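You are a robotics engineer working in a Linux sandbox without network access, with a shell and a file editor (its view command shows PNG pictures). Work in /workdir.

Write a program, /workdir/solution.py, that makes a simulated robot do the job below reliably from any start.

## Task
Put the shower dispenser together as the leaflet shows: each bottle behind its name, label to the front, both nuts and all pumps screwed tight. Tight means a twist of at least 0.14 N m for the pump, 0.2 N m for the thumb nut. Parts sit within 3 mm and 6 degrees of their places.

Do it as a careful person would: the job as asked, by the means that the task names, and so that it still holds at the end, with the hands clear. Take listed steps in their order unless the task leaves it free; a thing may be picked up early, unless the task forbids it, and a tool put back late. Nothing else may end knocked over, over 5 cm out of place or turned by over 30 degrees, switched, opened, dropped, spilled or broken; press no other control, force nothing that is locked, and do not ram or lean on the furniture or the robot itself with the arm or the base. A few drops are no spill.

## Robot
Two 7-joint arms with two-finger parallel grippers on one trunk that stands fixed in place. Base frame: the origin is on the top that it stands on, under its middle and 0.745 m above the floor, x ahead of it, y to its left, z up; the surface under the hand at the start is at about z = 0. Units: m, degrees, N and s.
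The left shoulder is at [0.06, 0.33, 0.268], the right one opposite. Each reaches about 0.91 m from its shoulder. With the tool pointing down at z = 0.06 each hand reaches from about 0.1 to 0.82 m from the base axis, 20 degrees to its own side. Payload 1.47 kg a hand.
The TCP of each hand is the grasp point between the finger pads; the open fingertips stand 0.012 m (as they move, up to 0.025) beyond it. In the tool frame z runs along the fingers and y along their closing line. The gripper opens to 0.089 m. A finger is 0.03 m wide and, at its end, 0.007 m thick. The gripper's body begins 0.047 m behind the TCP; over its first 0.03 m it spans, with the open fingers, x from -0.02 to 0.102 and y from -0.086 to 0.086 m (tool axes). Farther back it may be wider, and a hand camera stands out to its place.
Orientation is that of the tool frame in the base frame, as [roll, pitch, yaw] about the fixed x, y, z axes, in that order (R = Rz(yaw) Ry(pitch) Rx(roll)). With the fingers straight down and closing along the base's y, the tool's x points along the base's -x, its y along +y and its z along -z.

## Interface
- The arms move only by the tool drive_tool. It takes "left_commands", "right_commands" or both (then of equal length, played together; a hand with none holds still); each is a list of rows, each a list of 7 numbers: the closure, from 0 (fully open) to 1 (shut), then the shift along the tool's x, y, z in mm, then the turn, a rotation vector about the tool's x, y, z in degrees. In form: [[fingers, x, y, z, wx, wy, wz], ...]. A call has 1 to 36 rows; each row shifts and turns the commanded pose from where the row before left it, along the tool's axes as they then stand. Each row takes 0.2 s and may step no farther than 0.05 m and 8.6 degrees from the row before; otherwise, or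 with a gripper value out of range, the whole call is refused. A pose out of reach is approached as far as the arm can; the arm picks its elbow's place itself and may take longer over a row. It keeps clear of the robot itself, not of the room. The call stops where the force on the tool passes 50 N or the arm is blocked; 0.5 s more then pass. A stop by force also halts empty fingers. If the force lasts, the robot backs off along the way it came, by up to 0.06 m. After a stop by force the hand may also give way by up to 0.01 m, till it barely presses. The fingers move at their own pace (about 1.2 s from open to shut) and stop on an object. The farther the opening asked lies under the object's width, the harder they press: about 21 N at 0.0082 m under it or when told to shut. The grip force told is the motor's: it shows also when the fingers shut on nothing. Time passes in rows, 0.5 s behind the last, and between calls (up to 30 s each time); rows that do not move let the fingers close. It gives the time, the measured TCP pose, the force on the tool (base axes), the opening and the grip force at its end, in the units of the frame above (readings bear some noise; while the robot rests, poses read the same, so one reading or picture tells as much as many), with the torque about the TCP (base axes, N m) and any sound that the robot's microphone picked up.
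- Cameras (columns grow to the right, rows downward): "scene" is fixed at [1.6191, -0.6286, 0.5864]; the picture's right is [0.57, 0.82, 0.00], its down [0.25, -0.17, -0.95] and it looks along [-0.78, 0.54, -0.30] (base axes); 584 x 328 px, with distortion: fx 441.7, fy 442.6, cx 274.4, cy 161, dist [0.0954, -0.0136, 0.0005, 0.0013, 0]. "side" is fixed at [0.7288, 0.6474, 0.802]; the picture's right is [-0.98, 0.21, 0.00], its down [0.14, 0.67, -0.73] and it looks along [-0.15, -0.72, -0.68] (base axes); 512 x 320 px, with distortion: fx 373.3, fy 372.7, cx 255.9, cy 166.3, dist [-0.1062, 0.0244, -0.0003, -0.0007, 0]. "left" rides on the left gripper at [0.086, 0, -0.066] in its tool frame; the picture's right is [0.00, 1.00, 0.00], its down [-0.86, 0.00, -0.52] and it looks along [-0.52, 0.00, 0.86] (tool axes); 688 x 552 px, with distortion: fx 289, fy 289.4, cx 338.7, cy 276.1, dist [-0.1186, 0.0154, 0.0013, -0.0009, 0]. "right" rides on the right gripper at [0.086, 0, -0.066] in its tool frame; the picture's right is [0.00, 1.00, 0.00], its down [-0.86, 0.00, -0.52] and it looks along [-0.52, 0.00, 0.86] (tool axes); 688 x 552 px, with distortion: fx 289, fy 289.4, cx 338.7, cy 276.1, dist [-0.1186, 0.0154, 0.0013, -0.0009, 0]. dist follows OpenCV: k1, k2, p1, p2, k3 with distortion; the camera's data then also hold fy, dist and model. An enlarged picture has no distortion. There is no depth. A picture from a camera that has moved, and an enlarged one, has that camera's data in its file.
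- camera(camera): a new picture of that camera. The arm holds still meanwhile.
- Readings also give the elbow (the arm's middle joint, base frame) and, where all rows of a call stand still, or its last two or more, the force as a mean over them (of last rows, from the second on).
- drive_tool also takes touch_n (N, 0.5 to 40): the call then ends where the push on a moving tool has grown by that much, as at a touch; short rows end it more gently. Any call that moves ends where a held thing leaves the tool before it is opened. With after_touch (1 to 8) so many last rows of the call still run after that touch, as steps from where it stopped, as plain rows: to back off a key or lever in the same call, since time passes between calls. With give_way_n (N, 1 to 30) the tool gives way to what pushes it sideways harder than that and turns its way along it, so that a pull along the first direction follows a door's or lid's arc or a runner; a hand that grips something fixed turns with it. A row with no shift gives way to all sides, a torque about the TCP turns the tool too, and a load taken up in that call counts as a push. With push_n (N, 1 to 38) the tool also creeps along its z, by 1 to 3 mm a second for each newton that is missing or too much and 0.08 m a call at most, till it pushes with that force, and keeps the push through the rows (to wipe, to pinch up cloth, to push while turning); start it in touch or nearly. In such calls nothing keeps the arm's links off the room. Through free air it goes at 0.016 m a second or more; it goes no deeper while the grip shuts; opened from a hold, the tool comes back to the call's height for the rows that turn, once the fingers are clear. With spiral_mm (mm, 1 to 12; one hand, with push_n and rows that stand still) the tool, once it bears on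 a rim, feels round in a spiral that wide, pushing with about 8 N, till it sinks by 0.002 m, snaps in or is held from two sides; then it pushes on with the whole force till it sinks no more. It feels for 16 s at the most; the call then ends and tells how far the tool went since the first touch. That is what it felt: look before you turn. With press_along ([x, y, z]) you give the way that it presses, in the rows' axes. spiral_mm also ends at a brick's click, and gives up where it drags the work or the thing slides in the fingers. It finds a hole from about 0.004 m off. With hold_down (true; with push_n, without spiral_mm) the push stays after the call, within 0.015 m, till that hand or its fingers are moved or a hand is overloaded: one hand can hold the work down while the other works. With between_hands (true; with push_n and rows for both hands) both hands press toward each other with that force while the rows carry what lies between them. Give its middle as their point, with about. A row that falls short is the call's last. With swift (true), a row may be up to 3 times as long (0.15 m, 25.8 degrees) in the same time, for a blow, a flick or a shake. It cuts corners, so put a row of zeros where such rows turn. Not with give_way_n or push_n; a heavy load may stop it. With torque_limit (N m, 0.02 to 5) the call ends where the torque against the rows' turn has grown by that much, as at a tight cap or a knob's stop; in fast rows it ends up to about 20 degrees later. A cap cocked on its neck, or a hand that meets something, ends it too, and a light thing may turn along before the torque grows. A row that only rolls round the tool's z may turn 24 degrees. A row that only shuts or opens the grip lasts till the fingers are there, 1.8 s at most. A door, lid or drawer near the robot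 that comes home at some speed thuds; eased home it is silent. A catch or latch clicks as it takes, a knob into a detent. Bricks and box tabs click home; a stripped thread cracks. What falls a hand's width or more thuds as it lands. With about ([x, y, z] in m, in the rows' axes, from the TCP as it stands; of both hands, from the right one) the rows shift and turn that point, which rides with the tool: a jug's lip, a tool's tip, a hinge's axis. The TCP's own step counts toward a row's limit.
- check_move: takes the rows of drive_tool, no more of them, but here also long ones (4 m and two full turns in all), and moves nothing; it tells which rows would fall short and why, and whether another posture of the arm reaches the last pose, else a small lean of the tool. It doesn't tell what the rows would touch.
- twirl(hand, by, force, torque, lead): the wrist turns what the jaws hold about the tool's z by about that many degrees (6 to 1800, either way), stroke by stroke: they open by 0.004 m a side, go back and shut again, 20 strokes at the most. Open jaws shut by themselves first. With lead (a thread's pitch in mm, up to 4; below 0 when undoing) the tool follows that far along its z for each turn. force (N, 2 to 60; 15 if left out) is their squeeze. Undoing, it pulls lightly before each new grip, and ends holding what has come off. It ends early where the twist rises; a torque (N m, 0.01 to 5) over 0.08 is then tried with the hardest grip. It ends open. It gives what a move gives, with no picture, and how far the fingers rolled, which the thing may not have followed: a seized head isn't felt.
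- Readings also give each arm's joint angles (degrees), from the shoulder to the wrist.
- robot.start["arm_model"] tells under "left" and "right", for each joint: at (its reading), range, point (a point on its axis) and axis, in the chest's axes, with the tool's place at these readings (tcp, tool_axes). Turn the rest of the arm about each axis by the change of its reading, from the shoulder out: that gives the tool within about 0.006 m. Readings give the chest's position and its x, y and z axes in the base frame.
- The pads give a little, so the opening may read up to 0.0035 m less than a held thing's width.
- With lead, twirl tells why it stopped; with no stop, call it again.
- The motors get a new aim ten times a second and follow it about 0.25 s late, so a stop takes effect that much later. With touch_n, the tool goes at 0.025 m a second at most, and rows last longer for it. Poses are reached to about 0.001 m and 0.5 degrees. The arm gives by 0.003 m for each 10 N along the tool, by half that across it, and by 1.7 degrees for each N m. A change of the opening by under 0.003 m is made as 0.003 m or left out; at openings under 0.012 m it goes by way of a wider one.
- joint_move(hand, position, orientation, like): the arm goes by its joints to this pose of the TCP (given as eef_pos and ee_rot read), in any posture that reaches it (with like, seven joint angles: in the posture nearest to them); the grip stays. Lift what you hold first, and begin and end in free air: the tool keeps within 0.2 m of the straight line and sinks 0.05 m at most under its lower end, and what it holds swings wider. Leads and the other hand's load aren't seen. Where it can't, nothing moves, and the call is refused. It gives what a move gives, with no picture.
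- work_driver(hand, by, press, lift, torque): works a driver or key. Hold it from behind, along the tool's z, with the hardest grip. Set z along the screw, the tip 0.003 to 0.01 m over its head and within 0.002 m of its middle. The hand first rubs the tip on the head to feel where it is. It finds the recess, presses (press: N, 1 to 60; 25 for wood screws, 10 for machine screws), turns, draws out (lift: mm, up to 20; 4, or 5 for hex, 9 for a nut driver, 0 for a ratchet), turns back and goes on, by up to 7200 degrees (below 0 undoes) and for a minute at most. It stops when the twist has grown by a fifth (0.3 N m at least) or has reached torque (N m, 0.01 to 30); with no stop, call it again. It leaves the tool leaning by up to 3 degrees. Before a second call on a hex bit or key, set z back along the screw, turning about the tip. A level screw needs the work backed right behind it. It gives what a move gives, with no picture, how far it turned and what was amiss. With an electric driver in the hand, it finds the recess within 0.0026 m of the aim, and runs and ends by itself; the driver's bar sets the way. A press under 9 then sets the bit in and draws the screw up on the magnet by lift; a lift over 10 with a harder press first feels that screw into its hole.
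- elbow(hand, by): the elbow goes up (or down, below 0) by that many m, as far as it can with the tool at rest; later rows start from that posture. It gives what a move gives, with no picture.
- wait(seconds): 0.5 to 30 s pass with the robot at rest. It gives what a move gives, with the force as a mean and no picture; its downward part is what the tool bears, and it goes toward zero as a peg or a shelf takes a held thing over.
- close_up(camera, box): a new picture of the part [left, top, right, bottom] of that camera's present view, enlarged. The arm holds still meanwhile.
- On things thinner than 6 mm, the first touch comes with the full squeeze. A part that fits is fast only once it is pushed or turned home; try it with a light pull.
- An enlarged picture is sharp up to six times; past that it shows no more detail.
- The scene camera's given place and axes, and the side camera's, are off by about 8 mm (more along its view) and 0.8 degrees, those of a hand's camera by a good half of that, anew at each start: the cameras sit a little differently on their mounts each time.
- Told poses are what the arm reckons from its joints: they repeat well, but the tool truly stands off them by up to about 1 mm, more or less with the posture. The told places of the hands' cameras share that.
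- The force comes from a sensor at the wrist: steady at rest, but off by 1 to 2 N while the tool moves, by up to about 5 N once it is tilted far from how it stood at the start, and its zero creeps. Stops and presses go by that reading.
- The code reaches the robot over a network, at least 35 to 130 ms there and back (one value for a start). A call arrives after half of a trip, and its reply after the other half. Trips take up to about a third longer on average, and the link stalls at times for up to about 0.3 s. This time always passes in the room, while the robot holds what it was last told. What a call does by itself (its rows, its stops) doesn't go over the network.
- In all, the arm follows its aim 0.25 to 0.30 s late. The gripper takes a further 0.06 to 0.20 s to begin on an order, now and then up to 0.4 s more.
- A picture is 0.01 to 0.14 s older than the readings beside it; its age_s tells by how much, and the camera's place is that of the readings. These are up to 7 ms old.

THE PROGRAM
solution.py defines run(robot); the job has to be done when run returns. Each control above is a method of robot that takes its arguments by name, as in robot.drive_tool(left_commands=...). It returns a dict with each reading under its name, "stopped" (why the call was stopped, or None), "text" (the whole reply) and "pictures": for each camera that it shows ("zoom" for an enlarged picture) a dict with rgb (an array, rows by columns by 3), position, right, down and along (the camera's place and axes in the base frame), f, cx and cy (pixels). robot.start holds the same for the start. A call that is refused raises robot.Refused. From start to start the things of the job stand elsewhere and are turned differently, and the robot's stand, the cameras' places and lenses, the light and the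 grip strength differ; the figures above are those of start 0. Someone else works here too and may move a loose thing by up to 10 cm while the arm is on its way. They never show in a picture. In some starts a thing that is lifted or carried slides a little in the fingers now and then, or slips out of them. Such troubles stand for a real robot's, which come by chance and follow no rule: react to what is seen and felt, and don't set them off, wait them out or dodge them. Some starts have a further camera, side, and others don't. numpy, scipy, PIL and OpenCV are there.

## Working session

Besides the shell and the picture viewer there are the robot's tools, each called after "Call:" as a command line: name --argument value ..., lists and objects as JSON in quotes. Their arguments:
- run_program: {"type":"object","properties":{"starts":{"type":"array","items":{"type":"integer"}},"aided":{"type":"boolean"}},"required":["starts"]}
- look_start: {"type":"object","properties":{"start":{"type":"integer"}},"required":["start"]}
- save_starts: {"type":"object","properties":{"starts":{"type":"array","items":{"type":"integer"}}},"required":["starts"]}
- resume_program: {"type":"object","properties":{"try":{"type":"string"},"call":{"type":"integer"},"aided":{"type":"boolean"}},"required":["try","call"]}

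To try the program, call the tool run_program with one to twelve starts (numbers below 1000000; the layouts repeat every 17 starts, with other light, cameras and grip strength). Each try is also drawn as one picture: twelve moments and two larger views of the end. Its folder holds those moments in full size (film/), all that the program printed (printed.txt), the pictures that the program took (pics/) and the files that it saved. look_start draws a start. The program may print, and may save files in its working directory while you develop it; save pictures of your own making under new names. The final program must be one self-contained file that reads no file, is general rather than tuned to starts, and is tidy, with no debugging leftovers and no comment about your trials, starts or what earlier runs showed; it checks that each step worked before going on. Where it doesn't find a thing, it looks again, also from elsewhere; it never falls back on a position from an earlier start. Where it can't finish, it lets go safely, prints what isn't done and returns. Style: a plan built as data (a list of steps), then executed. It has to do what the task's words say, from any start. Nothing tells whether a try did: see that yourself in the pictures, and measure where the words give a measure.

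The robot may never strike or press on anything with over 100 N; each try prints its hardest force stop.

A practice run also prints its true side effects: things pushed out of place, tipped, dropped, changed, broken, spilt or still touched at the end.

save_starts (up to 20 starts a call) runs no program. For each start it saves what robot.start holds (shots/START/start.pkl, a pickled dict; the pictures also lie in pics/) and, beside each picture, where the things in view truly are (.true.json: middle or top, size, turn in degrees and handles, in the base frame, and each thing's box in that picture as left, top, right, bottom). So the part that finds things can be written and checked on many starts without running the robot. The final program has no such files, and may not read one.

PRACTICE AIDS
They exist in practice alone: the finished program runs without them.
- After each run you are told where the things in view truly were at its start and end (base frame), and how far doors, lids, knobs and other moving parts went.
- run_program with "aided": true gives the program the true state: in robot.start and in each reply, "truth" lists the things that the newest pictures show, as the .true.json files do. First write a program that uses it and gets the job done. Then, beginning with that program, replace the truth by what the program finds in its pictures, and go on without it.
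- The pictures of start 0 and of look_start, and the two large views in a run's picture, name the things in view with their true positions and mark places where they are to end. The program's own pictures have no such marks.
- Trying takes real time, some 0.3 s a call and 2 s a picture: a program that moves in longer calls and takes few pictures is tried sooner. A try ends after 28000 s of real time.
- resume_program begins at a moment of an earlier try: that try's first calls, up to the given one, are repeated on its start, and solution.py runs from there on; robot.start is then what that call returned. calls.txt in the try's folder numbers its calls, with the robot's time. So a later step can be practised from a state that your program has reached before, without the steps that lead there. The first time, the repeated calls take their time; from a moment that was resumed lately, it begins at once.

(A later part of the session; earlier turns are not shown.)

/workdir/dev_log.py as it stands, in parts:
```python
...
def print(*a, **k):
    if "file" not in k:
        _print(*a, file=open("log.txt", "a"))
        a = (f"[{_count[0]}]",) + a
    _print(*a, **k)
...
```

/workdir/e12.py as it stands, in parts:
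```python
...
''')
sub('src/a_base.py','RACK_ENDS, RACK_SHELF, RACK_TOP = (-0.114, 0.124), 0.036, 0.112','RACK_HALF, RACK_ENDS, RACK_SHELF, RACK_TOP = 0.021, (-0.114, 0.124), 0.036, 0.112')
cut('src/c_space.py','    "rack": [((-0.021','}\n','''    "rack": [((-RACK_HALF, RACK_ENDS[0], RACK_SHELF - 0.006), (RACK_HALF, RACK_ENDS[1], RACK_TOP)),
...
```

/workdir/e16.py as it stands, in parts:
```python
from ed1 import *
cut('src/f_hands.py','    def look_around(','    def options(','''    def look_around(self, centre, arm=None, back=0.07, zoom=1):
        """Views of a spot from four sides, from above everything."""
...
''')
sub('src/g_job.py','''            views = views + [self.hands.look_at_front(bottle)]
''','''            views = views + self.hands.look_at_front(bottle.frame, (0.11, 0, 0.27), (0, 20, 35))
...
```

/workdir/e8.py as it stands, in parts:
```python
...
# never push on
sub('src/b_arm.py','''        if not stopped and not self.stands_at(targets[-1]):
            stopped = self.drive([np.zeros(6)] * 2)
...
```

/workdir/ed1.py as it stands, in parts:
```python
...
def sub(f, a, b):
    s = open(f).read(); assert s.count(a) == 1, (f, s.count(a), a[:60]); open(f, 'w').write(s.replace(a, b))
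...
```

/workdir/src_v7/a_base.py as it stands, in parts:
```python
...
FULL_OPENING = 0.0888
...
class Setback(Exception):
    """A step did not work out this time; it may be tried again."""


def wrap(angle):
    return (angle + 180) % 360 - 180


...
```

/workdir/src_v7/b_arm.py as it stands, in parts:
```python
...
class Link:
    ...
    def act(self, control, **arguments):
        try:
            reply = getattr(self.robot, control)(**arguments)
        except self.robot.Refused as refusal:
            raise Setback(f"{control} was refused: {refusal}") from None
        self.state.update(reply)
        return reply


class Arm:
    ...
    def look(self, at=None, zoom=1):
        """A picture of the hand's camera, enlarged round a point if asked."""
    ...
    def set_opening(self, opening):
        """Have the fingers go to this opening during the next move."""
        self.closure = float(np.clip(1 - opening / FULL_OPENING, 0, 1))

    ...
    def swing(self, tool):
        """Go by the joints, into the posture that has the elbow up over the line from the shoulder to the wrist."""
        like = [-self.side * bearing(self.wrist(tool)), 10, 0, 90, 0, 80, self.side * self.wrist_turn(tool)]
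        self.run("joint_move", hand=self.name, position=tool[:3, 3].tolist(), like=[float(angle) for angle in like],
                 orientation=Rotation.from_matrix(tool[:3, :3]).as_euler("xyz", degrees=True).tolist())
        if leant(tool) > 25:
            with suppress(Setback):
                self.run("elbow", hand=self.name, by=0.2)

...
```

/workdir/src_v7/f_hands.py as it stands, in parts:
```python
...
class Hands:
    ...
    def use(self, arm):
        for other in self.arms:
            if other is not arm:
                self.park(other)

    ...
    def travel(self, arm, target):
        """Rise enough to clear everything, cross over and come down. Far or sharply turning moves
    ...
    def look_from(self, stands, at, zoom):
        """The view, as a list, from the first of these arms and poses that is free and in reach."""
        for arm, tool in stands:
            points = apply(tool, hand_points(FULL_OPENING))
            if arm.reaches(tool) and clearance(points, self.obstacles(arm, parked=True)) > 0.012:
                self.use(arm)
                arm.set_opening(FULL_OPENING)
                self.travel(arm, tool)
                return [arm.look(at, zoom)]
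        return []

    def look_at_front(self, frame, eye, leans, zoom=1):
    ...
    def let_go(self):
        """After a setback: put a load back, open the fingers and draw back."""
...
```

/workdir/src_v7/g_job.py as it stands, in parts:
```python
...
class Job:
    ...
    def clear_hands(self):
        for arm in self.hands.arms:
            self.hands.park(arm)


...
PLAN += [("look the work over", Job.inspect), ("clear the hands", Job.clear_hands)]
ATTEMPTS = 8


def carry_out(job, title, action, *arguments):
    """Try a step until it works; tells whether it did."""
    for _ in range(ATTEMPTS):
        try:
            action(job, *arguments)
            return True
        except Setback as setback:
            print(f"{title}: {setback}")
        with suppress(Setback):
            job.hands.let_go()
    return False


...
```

```bash
cd /workdir && cat src/e_bench.py
```

```text
# ---------------------------------------------------------------- where everything is

BOTTLES = {"shampoo bottle": "orange", "shower gel bottle": "green", "hand soap bottle": "blue"}
NUTS = ("thumb nut 1", "thumb nut 2")
PUMPS = ("pump 1", "pump 2", "pump 3")

LEVEL = (0.01, 0.01, 0.0005, 0, 0, 8)
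STANDING = (0.01, 0.01, 0.003, 0, 0, 8)
FREE = (0.01, 0.01, 0.01, 8, 8, 8)
ON_MOUNT = (0.005, 0.005, 0.005, 0.5, 0.5, 0.5)
IN_FINGERS = (0.0015, 0.0015, 0.006, 1.5, 1.5, 1.5)

LYING = (0.01, 0.01, 0.002, 2, 2, 8)
SETTLED = (0.002, 0.002, 0.0005, 1, 1, 3)
ZOOMS = {"bottle": 1, "bar": 1, "nut": 3, "pump": 2}


def yaws(step, span=360, spin=0, tip=0):
    """Rotation vectors of a part that is spun about its axis, tipped over, and turned to each yaw."""
    angles = [(yaw, tip, spin) for yaw in range(0, span, step)]
    return Rotation.from_euler("ZYZ", angles, degrees=True).as_rotvec(degrees=True)


# The ways in which each kind comes to rest, the proper one first: its heart's height over the board, and its turns.
NUT_TIPS = {0: 0.009, 180: 0.007, 90: NUT_RADIUS, 42: 0.0114}
RESTS = {
    "bottle": [(0.06, yaws(15, 90)), (BOTTLE_HALF, yaws(15, tip=90))],
    "bar": [(BAR_REST + 0.005, yaws(5, 180)), (0.005, yaws(5, 180))],
    "nut": [(height, yaws(30 if tip % 180 else 360, tip=tip)) for tip, height in NUT_TIPS.items()],
    "pump": [(RACK_TOP + 0.015, yaws(20)), (0.016, yaws(20, spin=60, tip=90)), (0.016, yaws(20, spin=-60, tip=90))],
}


def upside_down(height):
    return pose((0, 0, height), (180, 0, 0))


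def heart(part):
    return apply(part.frame, HEARTS[part.kind])


def fallen(part):
    return part.kind != "bar" and tilt(part.frame) > 25


def overturned(part):
    return part.kind == "nut" and tilt(part.frame) > 135


def nut_on_end(part):
    return part.kind == "nut" and abs(part.frame[2, 2]) > 0.9


def underside(kind, frame):
    """The height of a part's lowest point."""
    tube_end = [ring(TUBE_RADIUS, -TUBE_LENGTH)] * (kind == "pump")
    return apply(frame, np.vstack(SHAPES[kind].pieces + tube_end))[:, 2].min()


def resting(kind, frame):
    """A pose of the same attitude that has the part's heart over the origin and its lowest point at its height."""
    return pose(-np.r_[apply(frame, HEARTS[kind])[:2], underside(kind, frame)]) @ frame


def freedom_of(part):
    """How a fit may move a part that is taken to be at rest."""
    if part.kind == "nut" and abs(underside("nut", part.frame) - BOARD_TOP) < 0.001:
        return LEVEL
    return LYING if tilt(part.frame) > 2 else STANDING


def nut_at_rest(frame):
    """The nearest pose in which a nut can lie on the board."""
    tip = min(NUT_TIPS, key=lambda tip: abs(tip - tilt(frame)))
    spot = np.r_[apply(frame, HEARTS["nut"])[:2], BOARD_TOP]
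    return upright(spot, bearing(frame[:3, 2])) @ resting("nut", pose(turn=(0, tip, 0)))


def push_from(frame):
    """The level shift that takes the tube of a pump in this pose right through under the rack."""
    return pose(frame[:3, 2] * (-0.068, -0.068, 0))


def turn_to_nozzle(pump, views):
    """Spin a pump's frame to where the views show something narrow and black stand out from its body."""
    spins, shown = poses(np.zeros(3), yaws(5)), 0
    probes = at_each(spins, pairs(np.linspace(0.018, 0.03, 4), (-0.01, 0, 0.01), 0.035)).reshape(-1, 3)
    for view in views:
        beside = ~PUMP_BODY.blocks(apply(inverse(pump.frame), view.frame[:3, 3]), probes, 9)
        shown += beside * (coloured([view], pump.colour, apply(pump.frame, probes)) - 0.2)
    pump.frame = pump.frame @ spins[np.argmax(shown.reshape(len(spins), -1, 3).sum(axis=1) @ (-0.3, 1, -0.3))]


class Bench:
    """What is known of the holder and the parts; a part that is lost has no frame."""

    def __init__(self):
        self.holder = Part("holder", "holder", "black")
        self.rack = Part("rack", "rack", "wood")
        self.parts = {name: Part(name, "bottle", colour) for name, colour in BOTTLES.items()}
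        self.parts["locking bar"] = Part("locking bar", "bar", "steel")
        self.parts.update({name: Part(name, "nut", "brass") for name in NUTS})
        self.parts.update({name: Part(name, "pump", "black") for name in PUMPS})
        self.pockets, self.fitted, self.fixtures = {}, set(), []
        self.holder_in_doubt = False

    @property
    def known(self):
        return [part for part in (self.holder, *self.parts.values()) if part.frame is not None]

    @property
    def scene(self):
        return self.known + [self.rack] * (self.rack.frame is not None)

    def obstacles(self, without=None):
        if not self.fixtures:
            return [Box(np.eye(4), (-1, -1, -0.1), (1, 1, 0.27))]
        return self.fixtures + [box for part in self.scene if part is not without for box in solids(part.kind, part.frame)]

    def spot_holder(self, views):
        """The holder's rough pose, front and back not told apart, or None."""
        spots = pairs(np.arange(0.15, 0.85, 0.015), np.arange(-0.6, 0.6, 0.015), BOARD_TOP + HEARTS["holder"][2])
        best, found = 0.45, None
        for frame in candidates(views, self.holder, spots, yaws(10, 180), (0.008, 0.008, 0, 0, 0, 5), 4):
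            for view in views:
                trial = replace(self.holder, frame=frame)
                match = fit([view], {trial: LEVEL}, reaches=(10, 8, 5, 3))[trial]
                match *= in_sight(view, apply(trial.frame, PROBES["holder"][0]), []).mean()
                if match > best:
                    best, found = match, trial.frame
        return found

    def calibrate(self, views):
        """Learn each camera's colours and true place from the holder, and read its name plates."""
        board = apply(self.holder.frame, pairs((-0.075, -0.065, 0.065, 0.08, 0.095), np.linspace(-0.13, 0.13, 27), 0))
        lenses = list(dict.fromkeys(view.lens for view in views))
        for lens in lenses:
            lens.board = np.median(np.vstack([sample(view.rgb, view.pixels(board))[in_sight(view, board, [])]
                                              for view in views if view.lens is lens] + [lens.board]), axis=0)
        for reaches in ((12, 8, 5), (4, 3, 2, 2)):
            match = fit(views, {self.holder: LEVEL, **dict.fromkeys(lenses, ON_MOUNT)}, reaches=reaches)
            for view in views:
                view.renew()
        return match[self.holder] > 0.7 and self.read_plates(views)

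    def read_plates(self, views):
        """The name plates mark the holder's front, and each has the colour of its bottle."""
        readings = []
        for frame in (self.holder.frame, self.holder.frame @ pose(turn=(0, 0, 180))):
            facing = [view for view in views if apply(inverse(frame), view.frame[:3, 3])[0] > 0.06]
            plates = [apply(frame, block((0.0315, y - 0.024, 0.018), (0.0315, y + 0.024, 0.026), 0.004)) for y in POCKET_YS]
            for names in permutations(BOTTLES) if facing else ():
                shown = [max(sample(view.map(BOTTLES[name]), view.pixels(plate)).mean() for view in facing)
                         for name, plate in zip(names, plates)]
                readings.append((np.mean(shown), frame, names))
        shown, frame, names = max(readings, key=lambda reading: reading[0], default=(-1, None, None))
        if shown < 0.1:
            return False
        self.holder.frame, self.pockets = frame, dict(zip(names, POCKET_YS))
        self.fixtures = [Box(frame, (-1, -1, -0.1), (1, 1, -BOARD_TOP)), Box(frame, (-0.1, -0.36, -0.1), (0.19, 0.36, 0)),
                         Box(frame, (-0.5, -0.27, 0), (-0.125, 0.4, 0.20)), Box(frame, (-0.5, -0.27, 0), (-0.19, 0.4, 0.28))]
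        return True

    def spots(self, part, heights):
        """Places where the part's heart may be, away from other things of its colour."""
        step = 0.012 if part.kind == "bottle" else 0.006
        grid = np.meshgrid(np.arange(-0.2, 0.28, step), np.arange(-0.5, 0.5, step), heights)
        spots = apply(self.holder.frame, np.stack(grid, axis=-1).reshape(-1, 3))
        for other in self.known:
            if other is not part and other.colour == part.colour:
                for box in solids(other.kind, other.frame):
                    spots = spots[box.distance(spots) > 0.01]
        return spots

    def best_fit(self, part, views, frames, sure, spread=None):
        """Fit the part from each of the poses; gives how well the best one does, and where it ends."""
        best = (0, None)
        for frame in frames:
            trial = replace(part, frame=frame)
            if part.kind == "bar" and tilt(frame) > 90:
                trial.frame = frame @ upside_down(BAR_THICK)
            if part.kind == "bottle":
                self.turn_to_label(trial, views)
            freedom = {trial: spread or freedom_of(trial)}
            if part.kind == "pump":
                fit(views, freedom, self.scene, reaches=(8, 5))
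                turn_to_nozzle(trial, views)
            score = fit(views, freedom, self.scene)[trial]
            if score > sure - 0.5 and not any(other.kind == part.kind and norm(heart(other) - heart(trial)) < 0.015
                                              for other in self.known):
                best = max(best, (score + likeness(views, trial, trial.frame[None], self.scene)[0], trial.frame),
                           key=lambda result: result[0])
        return best

    def find(self, part, views, hints=(), any_rest=False, sure=1.05):
        """Search the views for a part that stands or, if allowed for, has fallen; tells whether it was found."""
        part.frame, frames = None, list(hints)
        if not views:
            return False
        spread = (0.005, 0.005, 0, 0, 0, 3 if part.kind == "bar" else 10)
        for height, turns in RESTS[part.kind][:None if any_rest else 1]:
            frames += candidates(views, part, self.spots(part, height), turns, spread, 3)
        score, frame = self.best_fit(part, views, frames, sure)
        if any_rest:
            frames = [frame] * (frame is not None)
            if score < 1.5:
                spots, turns = self.spots(part, np.arange(0, 0.16, 0.008)), Rotation.random(500, random_state=0)
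                frames += candidates(views, part, spots, turns.as_rotvec(degrees=True), (0.005,) * 3 + (12,) * 3, 8)
            askew = self.best_fit(part, views, frames, sure, FREE)
            if part.kind == "nut" and askew[0] and -0.004 < underside("nut", askew[1]) - BOARD_TOP < 0.009:
                askew = self.best_fit(part, views, [nut_at_rest(askew[1])], sure)
            if askew[0] > score + 0.05:
                score, frame = askew
        part.frame = frame if score > sure else None
        return score > sure

    def turn_to_label(self, bottle, views):
        """Turn a bottle's frame to the face that bears the label; tells whether that face is sure."""
        faces, marks = [bottle.frame @ pose(turn=(0, 0, angle)) for angle in (0, 90, 180, 270)], []
        others = [other for other in self.known if other.name != bottle.name]
        for face in faces:
            label = apply(face, block((BOTTLE_HALF, -0.012, 0.045), (BOTTLE_HALF, 0.012, 0.075), 0.008))
            total, weight = 0, 0
            for view in views:
                way, seen = view.frame[:3, 3] - label.mean(axis=0), in_sight(view, label, others)
                slant = way @ face[:3, 0] / norm(way)
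                if slant > 0.22 and seen.mean() > 0.5:
                    pale, own = (sample(view.map(colour), view.pixels(label[seen])) for colour in ("pale", bottle.colour))
                    total, weight = total + np.median(pale - own) * slant ** 2, weight + slant ** 2
            marks.append(total / weight if weight else np.nan)
        second, first = np.argsort(np.nan_to_num(marks, nan=0.3))[-2:]
        bottle.frame = faces[first]
        return marks[first] > 0.5 or (np.isnan(marks[first]) and marks[second] < 0.1)

    def settle(self, views):
        """Fit the lenses and everything found to all the views at once, and note where the parts are kept."""
        lenses = dict.fromkeys((view.lens for view in views), ON_MOUNT)
        spreads = {part: LEVEL if part.kind != "pump" else STANDING for part in self.known}
        fit(views, {**spreads, **lenses}, self.known, reaches=(3, 2, 2))
        for names, axis in ((NUTS, 1), (PUMPS, 0)):
            frames = sorted((self.parts[name].frame for name in names),
                            key=lambda frame: (inverse(self.holder.frame) @ frame)[axis, 3])
            for name, frame in zip(names, frames):
                self.parts[name].frame = frame
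        for part in self.parts.values():
            part.home = part.frame
        first, _, last = (self.parts[name].frame[:3, 3] for name in PUMPS)
        self.rack.frame = upright((first + last) / 2 - UP * RACK_TOP, bearing(last - first) + 90)
        self.fixtures += solids("bar rest", self.parts["locking bar"].home)

    def lose(self, part, where=None):
        part.last_seen, part.frame = part.frame if where is None else where, None
        self.fitted.discard(part)

    def recheck(self, part, views, spread=None):
        """Fit a part afresh from where it should be; gives the share of its edges that match."""
        trial, others = replace(part), [other for other in self.scene if other is not part]
        match = fit(views, {trial: spread or (LEVEL if tilt(part.frame) < 2 else SETTLED)}, others)[trial]
        part.frame = trial.frame if match > 0.35 else part.frame
        return match

    def disturbed(self, part, views):
        """The loose parts round this one that the views do not show where they were."""
        return [other for other in self.known[1:] if other is not part and other not in self.fitted
                and norm((heart(other) - heart(part))[:2]) < 0.16 and self.recheck(other, views) < 0.4]

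    def move_holder(self, frame):
        for part in self.fitted:
            part.frame = frame @ inverse(self.holder.frame) @ part.frame
        self.holder.frame = frame

    def follow_holder(self, views):
        """Take up a small shift of the holder, as these views see it."""
        trial, parts = replace(self.holder), self.known[1:]
        match = fit(views, {trial: (0.002, 0.002, 0.0003, 0, 0, 0.4)}, parts, reaches=(5, 3, 2))[trial]
        if match > 0.6:
            self.move_holder(trial.frame)
        elif match < 0.45 and sum(len(Edges(view, trial, parts, 2).points) for view in views) > 40:
            self.holder_in_doubt = True
            raise Setback("the holder is not where it was seen")

    def regain_holder(self, views):
        """Find the holder again after it has been moved."""
        for frame in (self.holder.frame, self.spot_holder(views)):
            if frame is None:
                continue
            if abs(wrap(heading(frame) - heading(self.holder.frame))) > 90:
                frame = frame @ pose(turn=(0, 0, 180))
            trial, before = replace(self.holder, frame=frame), self.holder.frame
            self.move_holder(frame)
            self.holder_in_doubt = fit(views, {trial: LEVEL}, self.known[1:])[trial] < 0.65
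            self.move_holder(before if self.holder_in_doubt else trial.frame)
            if not self.holder_in_doubt:
                return
        raise Setback("the holder is not to be found")

    def in_fingers(self, part, view, tool):
        """Fit a held part, which may have slid along the fingers."""
        trials = [replace(part, frame=pose(tool[:3, 2] * slide) @ part.frame)
                  for slide in (0, 0.003, -0.003, 0.006, 0.009, 0.012)]
        matches = [fit([view], {trial: IN_FINGERS}, reaches=(8, 6, 4, 3, 2))[trial] for trial in trials]
        best = int(np.argmax(np.array(matches) - 0.01 * np.arange(len(trials))))
        if matches[best] > 0.45:
            part.frame = trials[best].frame

    def bottle_under(self, pump):
        pocket = POCKET_YS[PUMPS.index(pump.name)]
        return next(self.parts[name] for name, y in self.pockets.items() if y == pocket)

    def follow_neck(self, pump, view):
        """A bottle has some play in its pocket, so see where the neck for this pump is."""
        bottle = self.bottle_under(pump)
        neck = replace(bottle, kind="neck")
        others = [other for other in self.known if other is not bottle]
        if fit([view], {neck: (0.002, 0.002, 0.0005, 0, 0, 0)}, others, reaches=(6, 4, 3, 2))[neck] > 0.5:
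            bottle.frame = neck.frame

    def goal(self, part):
        """Where a part belongs; for a nut or a pump, where it rests on the start of its thread."""
        holder = self.holder.frame
        if part.kind == "bottle":
            return holder @ pose((0, self.pockets[part.name], BASE_TOP))
        if part.kind == "bar":
            return holder @ pose((0, 0, POST_TOP))
        thread = THREADS[part.kind]
        if part.kind == "nut":
            return holder @ pose((0, POST_YS[NUTS.index(part.name)], POST_TOP + BAR_THICK + thread.depth))
        seat = apply(self.bottle_under(part).frame, (0, 0, COLLAR_SEAT + thread.depth))
        return upright(seat, heading(holder) + wrap(thread.travel + 4))

    def in_place(self, part):
        miss = inverse(self.goal(part)) @ part.frame
        depth = THREADS[part.kind].depth if part.kind in THREADS else 0
        turn = wrap(2 * heading(miss)) / 2 if part.kind == "bar" else heading(miss)
        return (norm(miss[:2, 3]) < 0.004 and -depth - 0.003 < miss[2, 3] < 0.003 and tilt(miss) < 5
                and (abs(turn) < 8 or part.kind == "nut" or part.screwed > 0))

    def screwed_down(self, part):
        height = part.frame[2, 3] - self.goal(part)[2, 3] + THREADS[part.kind].depth
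        return self.in_place(part) and height < 0.0025

    def under_rack(self, part):
        if part.kind != "nut" or self.rack.frame is None:
            return False
        x, y, z = apply(inverse(self.rack.frame), heart(part))
        return abs(x) < RACK_HALF + NUT_RADIUS and RACK_ENDS[0] < y < RACK_ENDS[1] and z < RACK_SHELF

    def pushing_places(self, pump, nut):
        """Poses of a nearly level pump whose tube, just outside the rack, points at the nut under it."""
        x, y, _ = apply(inverse(self.rack.frame), heart(nut))
        self.lose(nut)
        boxes, places = self.obstacles(without=pump), []
        for side, slant, spin in product((1, -1), (0, 20, -20, 40, -40), (0, 180)):
            way = (RACK_HALF + 0.008 - side * x) / np.cos(np.radians(slant))
            tip = self.rack.frame @ upright((x, y, 0.009), slant + 90 - 90 * side) @ pose((way, 0, 0), (0, 77, 0))
            start = tip @ upright((0, 0, TUBE_LENGTH), spin)
            points = np.vstack([apply(frame, outline("pump")) for frame in (start, push_from(start) @ start)])
            places += [start] * (clearance(points, boxes) > 0.002)
        return places

    def free_spots(self, part):
        """Bare places on the board, the nearest to the part first."""
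        spots = apply(self.holder.frame, pairs(np.arange(-0.05, 0.16, 0.04), np.arange(-0.32, 0.22, 0.04), 0))
        boxes = self.obstacles(without=part)
        room = np.array(list(product(*[np.linspace(-0.04, 0.04, 5)] * 2, (0.008, 0.015, 0.03, 0.06, 0.1))))
        spots = [spot for spot in spots if clearance(room + spot, boxes) > 0.005]
        return [pose(spot) for spot in sorted(spots, key=lambda spot: norm(spot - heart(part)))]

    def next_places(self, part):
        """Where the part is to go next: to its goal or, if it has fallen, somewhere to stand."""
        if not fallen(part):
            return [self.goal(part)]
        return [self.goal(part), part.home] if part.kind == "pump" else self.free_spots(part)[:3]

    def resting_places(self, part):
        """Poses that have room for the part in the attitude in which it rests now."""
        if part.kind in ("bar", "pump") and not fallen(part):
            return [part.home]
        boxes, places = self.obstacles(without=part), []
        for spot, turn in product(self.free_spots(part), (0,) if nut_on_end(part) else range(0, 360, 30)):
            frame = spot @ pose(turn=(0, 0, turn)) @ resting(part.kind, part.frame)
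            points = apply(frame, outline(part.kind))
            points[:, 2] = np.maximum(points[:, 2], BOARD_TOP + 0.02)
            places += [frame] * (clearance(points, boxes) > 0.012)
        return places
```

```bash
cd /workdir && cat src/d_sight.py; cat ed1.py; cat dev_log.py; cat lg.sh; df -h /workdir | tail -1; du -sh runs
```

```text
# ---------------------------------------------------------------- what things look like

def drum(radius, low, high):
    return np.vstack([ring(radius, low), ring(radius, high)])


def brick(low, high, rounding=0.0):
    corners = np.array(list(product(*zip(np.add(low, rounding), np.subtract(high, rounding)))))
    ball = np.array([way for way in product((-1, 0, 1), repeat=3) if any(way)], float)
    ball *= rounding / np.linalg.norm(ball, axis=1, keepdims=True)
    return np.unique((corners[:, None] + ball).reshape(-1, 3).round(6), axis=0)


def along(loop, spacing):
    """Evenly spaced points round a loop, and its direction at each."""
    sides = np.roll(loop, -1, axis=0) - loop
    lengths = np.linalg.norm(sides, axis=1) + 1e-12
    ends = np.cumsum(lengths)
    marks = (np.arange(max(8, ends[-1] // spacing)) + 0.5) / max(8, ends[-1] // spacing) * ends[-1]
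    side = np.searchsorted(ends, marks)
    ways = sides[side] / lengths[side, None]
    return loop[side] + ways * (marks - ends[side] + lengths[side])[:, None], ways


class Shape:
    """Convex pieces that make the silhouette, and rims: flat loops, each running anticlockwise
    round what has its colour. Glossy faces, given as planes, mirror their surroundings at a slant."""

    def __init__(self, pieces, rims=(), silhouette=True, glossy=()):
        self.pieces, self.rims, self.silhouette, self.glossy = pieces, rims, silhouette, np.reshape(glossy, (-1, 4))
        faces = [np.unique(ConvexHull(piece).equations.round(6), axis=0) for piece in pieces]
        self.planes, self.firsts = np.vstack(faces), np.cumsum([0] + [len(face) for face in faces[:-1]])

    def blocks(self, eye, points, limit):
        """Whether the rays from the eye through the points enter the shape before this share of the way."""
        gap = -(self.planes[:, :3] @ eye + self.planes[:, 3]) - 0.0005
        rate = (points - eye) @ self.planes[:, :3].T + 1e-12
        enter = np.maximum.reduceat(np.where(rate < 0, gap / rate, 0), self.firsts, axis=1)
        leave = np.minimum.reduceat(np.where(rate > 0, gap / rate, limit), self.firsts, axis=1)
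        return (enter < np.minimum(leave, limit)).any(axis=1)

    def edges(self, seen_from):
        """Points, directions and colour of the edges that show, given the shape's pose in a camera's frame."""
        eye = inverse(seen_from)[:3, 3]
        spacing = max(norm(eye) / 80, 0.0015)
        slant = (self.glossy[:, :3] @ eye + self.glossy[:, 3]) / norm(eye)
        mirrors = self.glossy[(slant > -0.02) & (slant < 0.2)]
        for piece in self.pieces if self.silhouette else ():
            local = apply(seen_from, piece)
            if local[:, 2].min() > 0.01:
                flat = (local[:, :2] / local[:, 2:]).astype(np.float32)
                points, ways = along(piece[cv2.convexHull(flat, clockwise=True, returnPoints=False)[:, 0]], spacing)
                keep = ~self.blocks(eye, points, 9) & (points @ mirrors[:, :3].T + mirrors[:, 3] < -0.0052).all(axis=1)
                yield points[keep], ways[keep], None
        for rim in self.rims:
            way = eye - rim.loop.mean(axis=0)
            if way @ rim.facing > 0.2 * norm(way):
                points, ways = along(rim.loop, spacing)
                keep = ~self.blocks(eye, points, 0.99)
                yield points[keep], ways[keep], rim.colour


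@dataclass(frozen=True)
class Rim:
    loop: np.ndarray
    facing: tuple = (0, 0, 1)
    colour: str = None


LABEL = np.array([(BOTTLE_HALF, y, z) for y, z in ((-0.019, 0.039), (0.019, 0.039), (0.019, 0.094), (-0.019, 0.094))])
BAR_FACE = np.array([(x, y, 1) for x, y in ((-1, -1), (1, -1), (1, 1), (-1, 1))]) * (*BAR_HALF, BAR_THICK)
BAR_HOLES = [ring(0.014, BAR_THICK) + (0, y, 0) for y in POCKET_YS] + [ring(0.0036, BAR_THICK) + (0, y, 0) for y in POST_YS]
NECK = drum(NECK_RADIUS, BOTTLE_SHOULDER, BOTTLE_TOP)
MOUTH = Rim(ring(MOUTH_RADIUS, BOTTLE_TOP), colour="dark")
PUMP_BODY = Shape([drum(COLLAR_RADIUS, 0, COLLAR_HEIGHT), drum(0.005, COLLAR_HEIGHT, 0.026),
                   drum(HEAD_RADIUS, 0.026, PUMP_TOP)])

SHAPES = {
    "holder": Shape([brick((-BASE_HALF[0], -BASE_HALF[1], 0), (*BASE_HALF, BASE_TOP), 0.002),
                     *[brick((-POCKET_HALF, y - POCKET_HALF, 0), (POCKET_HALF, y + POCKET_HALF, POCKET_TOP))
                       for y in POCKET_YS]]),
    "rack": Shape([*[brick((-RACK_HALF, RACK_ENDS[0], z - 0.006), (RACK_HALF, RACK_ENDS[1], z))
                     for z in (RACK_SHELF, RACK_TOP)], *[brick(*wall) for wall in SOLIDS["rack"][1:]]]),
    "neck": Shape([NECK], [MOUTH]),
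    "bottle": Shape([brick((-BOTTLE_HALF, -BOTTLE_HALF, 0), (BOTTLE_HALF, BOTTLE_HALF, BOTTLE_SHOULDER), 0.0048), NECK],
                    [MOUTH, Rim(LABEL, (1, 0, 0), "pale")],
                    glossy=[(x, y, 0, -BOTTLE_HALF) for x, y in ((1, 0), (-1, 0), (0, 1), (0, -1))]),
    "bar": Shape([brick((-BAR_HALF[0], -BAR_HALF[1], 0), (*BAR_HALF, BAR_THICK))],
                 [Rim(BAR_FACE), *[Rim(hole[::-1]) for hole in BAR_HOLES]], silhouette=False),
    "nut": Shape([drum(NUT_RADIUS, 0.005, NUT_HEIGHT), drum(0.007, 0, 0.005)],
                 [Rim(ring(0.003, NUT_HEIGHT), colour="dark"), Rim(ring(0.003, 0)[::-1], (0, 0, -1), "dark")]),
    "pump": Shape([*PUMP_BODY.pieces, brick((0, -0.004, 0.032), (NOZZLE_REACH, 0.004, 0.038), 0.001)]),
}

# Hues as (red - green, green - blue) over brightness, in light that makes the work board grey.
HUES = {"orange": (0.63, 0.55), "green": (-0.56, 0.32), "blue": (-0.33, -0.58), "brass": (0.27, 0.72)}


@dataclass(eq=False)
class Part:
    name: str
    kind: str
    colour: str
    frame: np.ndarray = None
    last_seen: np.ndarray = None
    home: np.ndarray = None
    screwed: float = 0.0


class Lens:
    """How a hand camera truly sits on its mount, and how it renders the work board's colour."""

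    def __init__(self):
        self.frame = np.eye(4)
        self.board = np.array([133.0, 120.0, 100.0])


class View:
    """One picture of a hand camera."""

    def __init__(self, picture, arm):
        self.rgb, self.lens = cv2.GaussianBlur(picture["rgb"].astype(np.float32), (0, 0), 0.7), arm.lens
        axes = Rotation.from_matrix(np.array([picture["right"], picture["down"], picture["along"]]).T)
        self.told = pose(picture["position"], axes.as_rotvec(degrees=True))
        self.focal = np.array([picture["f"], picture.get("fy", picture["f"])])
        self.centre = np.array([picture["cx"], picture["cy"]])
        self.distortion = picture.get("dist", [0] * 5)
        self.hand = [apply(arm.tool, piece) for piece in hand_pieces(arm.opening)]
        self.maps, self.clear = {}, self.beside_hand()

    def renew(self):
        """Take up what has been learnt about the lens."""
        self.maps, self.clear = {}, self.beside_hand()

    @property
    def frame(self):
        return self.told @ self.lens.frame

    def project(self, local):
        """Pixels of points in the camera's frame; those beside or behind it land far outside."""
        depth = np.maximum(local[..., 2], np.hypot(local[..., 0], local[..., 1]) / 2.2 + 1e-9)
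        x, y = local[..., 0] / depth, local[..., 1] / depth
        k1, k2, p1, p2, k3 = self.distortion
        r = x * x + y * y
        gain = 1 + r * (k1 + r * (k2 + r * k3))
        bent = [x * gain + 2 * p1 * x * y + p2 * (r + 2 * x * x), y * gain + p1 * (r + 2 * y * y) + 2 * p2 * x * y]
        return np.where(depth[..., None] > local[..., 2:], -1000, np.stack(bent, -1) * self.focal + self.centre)

    def pixels(self, points):
        return self.project(apply(inverse(self.frame), points))

    def beside_hand(self):
        """An image that is 1 where the hand does not hide the scene."""
        clear = np.zeros(self.rgb.shape[:2], np.float32)
        clear[3:-3, 3:-3] = 1
        for piece in self.hand:
            pixels = self.pixels(piece)
            pixels = pixels[pixels[:, 0] > -1000]
            if len(pixels) > 2:
                cv2.fillConvexPoly(clear, cv2.convexHull(pixels.astype(np.int32)), 0)
        return cv2.erode(clear, np.ones((5, 5)))

    def map(self, colour):
        """An image that is about 1 where the picture has this colour and lower elsewhere."""
        if colour not in self.maps:
            red, green, blue = cv2.split(self.rgb / self.lens.board.astype(np.float32))
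            level = (red + green + blue) / 3 + 0.05
            warm, yellow = (red - green) / level, (green - blue) / level
            if colour in HUES:
                image = 1 - np.hypot(warm - HUES[colour][0], yellow - HUES[colour][1]) / 0.6
            elif colour == "black":
                image = 1.35 * (1 - np.minimum(level, 1.5)) - 1.5 * np.maximum(np.hypot(warm, yellow + 0.07) - 0.15, 0)
            elif colour == "steel":
                image = 0.3 + 0.5 * level - 4 * np.minimum(np.hypot(warm + 0.06, yellow + 0.16), 0.3)
            elif colour == "pale":
                image = 1 - np.hypot(warm + 0.03, yellow + 0.08) / 0.6 + 0.7 * np.minimum(level - 1, 0)
            else:
                image = -np.log(level + 0.2)
            self.maps[colour] = image.astype(np.float32)
        return self.maps[colour]


def sample(image, pixels):
    """Values of an image at any array of pixels; 0 outside it."""
    flat = np.ascontiguousarray(pixels, np.float32).reshape(-1, 2)
    grid = np.resize(flat, (len(flat) // 1000 + 1, 1000, 2)) if len(flat) else np.zeros((1, 1, 2), np.float32)
    values = cv2.remap(image, grid, None, cv2.INTER_LINEAR).reshape(-1, *image.shape[2:])
    return values[:len(flat)].reshape(*pixels.shape[:-1], *image.shape[2:])


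def in_sight(view, points, others):
    """Which points are in the picture and hidden neither by the hand nor by other parts."""
    seen = sample(view.clear, view.pixels(points)) > 0.99
    for other in others:
        into = inverse(other.frame)
        seen[seen] = ~SHAPES[other.kind].blocks(apply(into, view.frame[:3, 3]), apply(into, points[seen]), 0.995)
    return seen


# ---------------------------------------------------------------- fitting shapes to pictures

def steepest(fall, steps, near, width):
    """For each row, the place and height of the best peak of fall that is close to near."""
    peaks = (fall[:, 1:-1] >= fall[:, :-2]) & (fall[:, 1:-1] > fall[:, 2:])
    best = np.argmax(fall[:, 1:-1] * peaks / (1 + ((steps[1:-1] - near) / width) ** 2), axis=1)
    before, peak, after = (fall[np.arange(len(best)), best + k] for k in range(3))
    place = steps[1 + best] + 0.25 * np.clip((after - before) / (2 * peak - before - after + 1e-6), -1, 1)
    return place, peak * peaks[np.arange(len(best)), best]


def find_edges(view, pixels, normals, colour, reach):
    """How far out along the normals the colour ends, and how sure that is."""
    def across(offsets):
        return pixels[:, None] + normals[:, None] * offsets[..., None]

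    steps = np.arange(-reach - 1, reach + 1.1, 0.5)
    clear = sample(view.clear, across(steps)) > 0.99
    fall = sample(view.map(colour), across(steps - 1)) - sample(view.map(colour), across(steps + 1))
    rough, contrast = steepest(fall * clear, steps, 0, reach)
    close = np.arange(-2, 2.1, 0.5)
    change = sample(view.rgb, across(rough[:, None] + close - 0.7)) - sample(view.rgb, across(rough[:, None] + close + 0.7))
    fine, sharp = steepest((change * change[:, 3:6].sum(axis=1, keepdims=True)).sum(axis=2), close, 0, 2)
    return rough + fine * (sharp > 0), np.clip(contrast / 0.2 - 0.25, 0, 1) * np.where(sharp > 0, 1, 0.3)


class Edges:
    """Points on the edges that a part should show in a view, and how far off the picture has them."""

    def __init__(self, view, part, others, reach):
        seen_from = inverse(view.frame) @ part.frame
        others = [other for other in others if other is not part]
        found = [np.zeros((0, 9))]
        for points, ways, colour in SHAPES[part.kind].edges(seen_from):
            keep = in_sight(view, apply(part.frame, points), others)
            points, ways = points[keep], ways[keep]
            pixels = view.project(apply(seen_from, points))
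            normals = (view.project(apply(seen_from, points + 1e-4 * ways)) - pixels) @ [[0, 1], [-1, 0]]
            normals /= np.linalg.norm(normals, axis=1, keepdims=True) + 1e-12
            found.append(np.column_stack([points, pixels, normals,
                                          *find_edges(view, pixels, normals, colour or part.colour, reach)]))
        found = np.vstack(found)
        self.points, self.pixels, self.normals = found[:, :3], found[:, 3:5], found[:, 5:7]
        self.miss, self.weight = found[:, 7], found[:, 8]
        local = apply(seen_from, self.points)
        slope = np.stack([((view.project(local + 1e-5 * axis) - self.pixels) * self.normals).sum(axis=1) / 1e-5
                          for axis in np.eye(3)], axis=1)
        own = slope @ seen_from[:3, :3]
        self.by_part = np.hstack([rate @ part.frame[:3, :3].T for rate in (own, np.radians(np.cross(self.points, own)))])
        self.by_lens = -np.c_[slope, np.radians(np.cross(local, slope))]


def poses(positions, turns):
    out = np.tile(np.eye(4), (len(turns), 1, 1))
    out[:, :3, :3], out[:, :3, 3] = Rotation.from_rotvec(turns, degrees=True).as_matrix(), positions
    return out


def at_each(frames, points):
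    return points @ frames[:, :3, :3].swapaxes(1, 2) + frames[:, None, :3, 3]


def nudged(frame, changes):
    """The frame, shifted and turned on the spot by each of the changes."""
    return poses(frame[:3, 3] + changes[:, :3], changes[:, 3:]) @ pose(-frame[:3, 3]) @ frame


def fit(views, spreads, others=(), reaches=(8, 5, 3, 2, 2)):
    """Move parts and lenses, each by about its spread (three shifts, three turns, in the base's axes) at
    most, until the parts' edges lie on those in the views. Gives for each part the share of its edges that do."""
    bodies = list(spreads)
    parts = [body for body in bodies if isinstance(body, Part)]
    starts, scale = [body.frame for body in bodies], np.concatenate([spreads[body] for body in bodies]) + 1e-9
    for reach in reaches:
        edges = {(view, part): Edges(view, part, others, reach) for view, part in product(views, parts)}
        slopes = np.vstack([np.hstack([edge.by_part * (body is part) + edge.by_lens * (body is view.lens)
                                       for body in bodies]) for (view, part), edge in edges.items()]) * scale
        miss, weight = (np.concatenate([getattr(edge, key) for edge in edges.values()]) for key in ("miss", "weight"))
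        strayed = np.concatenate([np.r_[(body.frame - start)[:3, 3], turn_of(body.frame @ inverse(start))]
                                  for start, body in zip(starts, bodies)]) / scale * (scale > 1e-8)
        step = np.zeros(len(scale))
        for _ in range(6):
            trust = 0.3 * weight / (1 + ((miss - slopes @ step) / (0.25 * reach)) ** 2)
            step = np.linalg.solve(slopes.T @ (slopes * trust[:, None]) + np.eye(len(scale)),
                                   slopes.T @ (trust * miss) - strayed)
        for body, change in zip(bodies, (step * scale).reshape(-1, 6)):
            body.frame = nudged(body.frame, change[None])[0]
    matched = {part: np.concatenate([edges[view, part].weight * (np.abs(edges[view, part].miss) < 1.3) for view in views])
               for part in parts}
    return {part: float(shares.sum() / (len(shares) + 3)) for part, shares in matched.items()}


# ---------------------------------------------------------------- searching

def pairs(xs, ys, z):
    return np.array([(x, y, z) for x, y in product(xs, ys)])


# For each kind: points inside it, which show its colour from every side, and points round it.
PROBES = {
    "holder": (pairs((-0.036, 0, 0.036), np.linspace(-0.13, 0.13, 7), 0.01),
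               np.vstack([pairs((-0.065, 0.065), np.linspace(-0.13, 0.13, 5), 0),
                          pairs((-0.035, -0.02, 0.02, 0.035), (-0.16, 0.16), 0)])),
    "bottle": (np.vstack([block((-0.021, -0.021, 0.005), (0.021, 0.021, 0.1), 0.035), ring(0.009, 0.127, 8)]),
               np.vstack([ring(0.046, 0.02, 8), ring(0.046, 0.09, 8), ring(0.024, 0.13, 8)])),
    "bar": (np.vstack([pairs((-0.018, 0.018), np.linspace(-0.13, 0.13, 8), 0.005),
                       pairs((0,), (-0.1, -0.035, 0.035, 0.1), 0.005)]),
            np.vstack([pairs((-0.032, 0.032), np.linspace(-0.13, 0.13, 5), 0.005),
                       pairs((-0.005, 0.005), (-0.148, *POCKET_YS, 0.148), 0.005)])),
    "nut": (np.vstack([ring(0.009, 0.007, 6), ring(0.009, 0.014, 6)]), ring(0.02, 0.01, 10)),
    "pump": (np.vstack([ring(0.013, 0.003, 6), ring(0.013, 0.013, 6), ring(0.008, 0.037, 6),
                        pairs(np.linspace(0.016, 0.03, 6), (0,), 0.035)]),
             np.vstack([ring(0.025, 0.008, 8), ring(0.02, 0.035, 8)[1:], ring(0.01, -0.012, 4)])),
}
HEARTS = {"holder": (0, 0, 0.01), "bottle": (0, 0, 0.06), "bar": (0, 0.035, 0.005), "nut": (0, 0, 0.009),
          "pump": (0, 0, 0.015)}


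def coloured(views, colour, points, others=()):
    """For each point, the share of the views in which it lies on this colour."""
    hits, looks = 0, 0.4
    for view in views:
        pixels = view.pixels(points)
        seen = in_sight(view, points, others) if others else sample(view.clear, pixels)
        hits, looks = hits + seen * np.clip(sample(view.map(colour), pixels) / 0.3 - 1.2, 0, 1), looks + seen
    return hits / looks


def likeness(views, part, frames, others=()):
    """For each pose, how well the part's colour fills its shape and no more than that."""
    scores = []
    for batch in np.array_split(frames, len(frames) // 5000 + 1):
        inside, outside = (coloured(views, part.colour, at_each(batch, probes), others) for probes in PROBES[part.kind])
        scores.append(inside.mean(axis=1) - 0.6 * outside.mean(axis=1))
    return np.concatenate(scores)


def candidates(views, part, spots, turns, spread, count):
    """The likeliest poses of a part that has its heart near one of the spots and about one of the turns."""
    centred = inverse(pose(HEARTS[part.kind]))
    shares = coloured(views, part.colour, spots)
    spots = spots[np.argsort(-shares)[:min(np.count_nonzero(shares > 0.3), 60000 // len(turns))]]
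    frames = poses(np.repeat(spots, len(turns), axis=0), np.tile(turns, (len(spots), 1)))
    scores = likeness(views, part, frames @ centred) if len(frames) else np.zeros(0)
    chance, found = np.random.default_rng(0), []
    while len(found) < count and scores.max(initial=0) > 0.15:
        best = frames[np.argmax(scores)]
        alike = np.einsum("nij,ij->n", frames[:, :3, :3], best[:3, :3]) > 2.2
        scores[(np.linalg.norm(frames[:, :3, 3] - best[:3, 3], axis=1) < 0.025) & alike] = 0
        for shrink in (1, 0.7, 0.5, 0.35, 0.25):
            changes = chance.normal(size=(150, 6)) * spread * shrink
            likeliest = np.argsort(-likeness(views, part, nudged(best, changes) @ centred))[:10]
            best = nudged(best, changes[likeliest].mean(axis=0, keepdims=True))[0]
        found.append(best @ centred)
    return found
import re
def sub(f, a, b):
    s = open(f).read(); assert s.count(a) == 1, (f, s.count(a), a[:60]); open(f, 'w').write(s.replace(a, b))
def cut(f, a, z, b):
    s = open(f).read(); assert s.count(a) == 1, (f, s.count(a), a[:60]); i = s.index(a); j = s.index(z, i) if z else len(s); open(f, 'w').write(s[:i] + b + s[j:])


# ==== dev only
import json as _json, traceback as _tb, time as _time, sys as _sys, pickle as _pk
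_count = [0]; _truth = [None]; _job = [None]
_act = Link.act
def _callers():
    f = _sys._getframe(2); out = []
    while f:
        if f.f_code.co_name not in ("look", "_logged", "run", "act", "wrapped"): out.append(f.f_code.co_name)
        if len(out) == 2: break
        f = f.f_back
    return "<".join(out)
def _logged(self, control, **arguments):
    _count[0] += 1
    log = open("log.txt", "a")
    try:
        r = _act(self, control, **arguments)
    except Setback as s:
        print(_count[0], control, "REFUSED", s, file=log); raise
    h = arguments.get("hand") or arguments.get("camera") or ("left" if "left_commands" in arguments else "right")
    if r.get("pictures"):
        tag = _callers(); _truth[0] = r.get("truth")
        b = _job[0].bench
        with open("truth.jsonl", "a") as f:
            f.write(_json.dumps({"call": _count[0], "tag": tag, "cams": list(r["pictures"]), "cam": h, "truth": r.get("truth"),
                "state": {k: v for k, v in self.state.items() if k.startswith(h)},
                "lens": {a.name: [a.lens.frame, a.lens.board] for a in _job[0].hands.arms},
                "parts": {p.name: p.frame for p in b.known}, "pockets": b.pockets}, default=lambda o: np.asarray(o).tolist()) + "\n")
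        print(_count[0], control, h, tag, file=log)
    elif h + "_eef_pos" in r:
        ex = [x for x in r["text"].split("\n") if not x.startswith(("t:", "left_", "right_", "chest", "left joints", "right joints"))]
        rows = arguments.get(h + "_commands", [])
        opts = {k: (np.round(np.array(v, float), 2).tolist()) for k, v in arguments.items() if not k.endswith("_commands") and k not in ("hand", "position", "orientation", "like")}
        print(_count[0], "%.0f" % r.get("t", 0), h[0], control[:5], len(rows), opts or "", r[h + "_eef_pos"], r[h + "_ee_rot"], "F", r[h + "_contact_force"], "M", r[h + "_moment"],
              "op", r[h + "_opening"], r[h + "_finger_force"], "j", [round(x) for x in r[h + "_joint angles"]][::2], " | ".join(ex), file=log)
        if "leant" in r["text"] or "thud" in r["text"] or "crack" in r["text"]: print("NOTE", " | ".join(ex)[:150])
    return r
Link.act = _logged
_print = print
def print(*a, **k):
    if "file" not in k:
        _print(*a, file=open("log.txt", "a"))
        a = (f"[{_count[0]}]",) + a
    _print(*a, **k)
def _note(*a): _print("  #", *a, file=open("log.txt", "a"))
def _d(a, b):
    d = inverse(a) @ b; return np.round(np.r_[d[:3, 3] * 1000, turn_of(d)], 1).tolist()
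_fit = fit; _last = [None]
def fit(*a, **k):
    r = _fit(*a, **k); _last[0] = {p.name: round(m, 2) for p, m in r.items()}; return r
def _wrap(cls, name, part_of):
    inner = getattr(cls, name)
    def wrapped(self, *a, **k):
        p = part_of(self, a); before = p.frame
        try: r = inner(self, *a, **k)
        except Setback: _note(name, p.name, "SETBACK", _last[0]); raise
        _note(name, p.name, r if r is None or isinstance(r, (bool, np.bool_)) else round(r, 2), _last[0],
              _d(before, p.frame) if before is not None and p.frame is not None else None if p.frame is None else ("at", _d(self.holder.frame, p.frame)))
        return r
    setattr(cls, name, wrapped)
_wrap(Bench, "recheck", lambda s, a: a[0]); _wrap(Bench, "in_fingers", lambda s, a: a[0]); _wrap(Bench, "find", lambda s, a: a[0])
_wrap(Bench, "follow_holder", lambda s, a: s.holder); _wrap(Bench, "follow_neck", lambda s, a: s.bottle_under(a[0])); _wrap(Bench, "calibrate", lambda s, a: s.holder)
_init = Job.__init__
def _i(self, robot): _job[0] = self; _init(self, robot)
Job.__init__ = _i
def _titled(title, action):
    def go(job, *a):
        _note("STEP", title); action(job, *a)
        if title.startswith("screw"): _note("turned", round(job.bench.parts[a[0]].screwed))
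    return go
PLAN = [(s[0], _titled(s[0], s[1]), *s[2:]) for s in PLAN]
_run = run
def run(robot):
    t0 = _time.time()
    try:
        _run(robot)
    except Exception:
        print(_tb.format_exc())
    b = _job[0].bench
    for p in b.known[1:]: _note("end", p.name, _d(b.holder.frame, p.frame))
    print("real time", round(_time.time() - t0), "cpu", round(_time.process_time()), "turned", [round(p.screwed) for p in b.parts.values() if p.screwed])
#!/bin/bash
# lg.sh rundir from to
awk -v a=$2 -v b=$3 '{ if ($1 ~ /^[0-9]+$/) n=$1; if (n>=a && n<=b) print }' runs/$1/log.txt | sed 's/; the commanded pose[^|]*//; s/the force on the tool changed by as much as was asked/TOUCH/; s/ hand)/)/' | cut -c1-${4:-330}
/dev/vda        252G  2.8G   79G   4% /
1.4G	runs
```

```bash
cd /workdir && cat > e17.py <<'EOF'
from ed1 import *
sub('src/a_base.py', '''    """A step did not work out this time; it may be tried again."""
''', '''    """A step did not work out this time; it may be tried again."""


class Refusal(Setback):
    """The robot turned a call down, so nothing has moved."""
''')
sub('src/b_arm.py', 'raise Setback(f"{control} was refused', 'raise Refusal(f"{control} was refused')
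sub('src/f_hands.py', '''                self.use(arm)
                arm.set_opening(FULL_OPENING)
                self.travel(arm, tool)
                return [arm.look(at, zoom)]
''', '''                self.use(arm)
                arm.set_opening(FULL_OPENING)
                with suppress(Refusal):
                    self.travel(arm, tool)
                    return [arm.look(at, zoom)]
''')
sub('src/g_job.py', '''        except Setback as setback:
            print(f"{title}: {setback}")
        with suppress(Setback):
            job.hands.let_go()
''', '''        except TROUBLES as trouble:
            print(f"{title}: {trouble}")
        with suppress(*TROUBLES):
            job.hands.let_go()
''')
sub('src/g_job.py', '''ATTEMPTS = 8
''', '''ATTEMPTS = 8

# A fit that has no edges or no views to go by ends in a ValueError.
TROUBLES = (Setback, ValueError)
''')
sub('src/g_job.py', '''            with suppress(Setback):
                job.clear_hands()''', '''            with suppress(*TROUBLES):
                job.clear_hands()''')
EOF
python3 e17.py && ./build.sh dev_log.py && ls runs | tail -20 && grep -n REFUSED runs/036*32*/log.txt | head
```

```text
2014 solution.py
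032_start7
033_start13
033_start2
033_start4
033_start6
033_start8
034_start15
034_start2
034_start4
034_start6
034_start8
035_start15
035_start2
035_start4
035_start6
035_start8
036_start19
036_start23
036_start32
036_start4
220:166 joint_move REFUSED joint_move was refused: it found no way there; nothing moved
263:200 joint_move REFUSED joint_move was refused: it found no way there; nothing moved
286:219 joint_move REFUSED joint_move was refused: it found no way there; nothing moved
308:238 joint_move REFUSED joint_move was refused: it found no way there; nothing moved
330:257 joint_move REFUSED joint_move was refused: it found no way there; nothing moved
```

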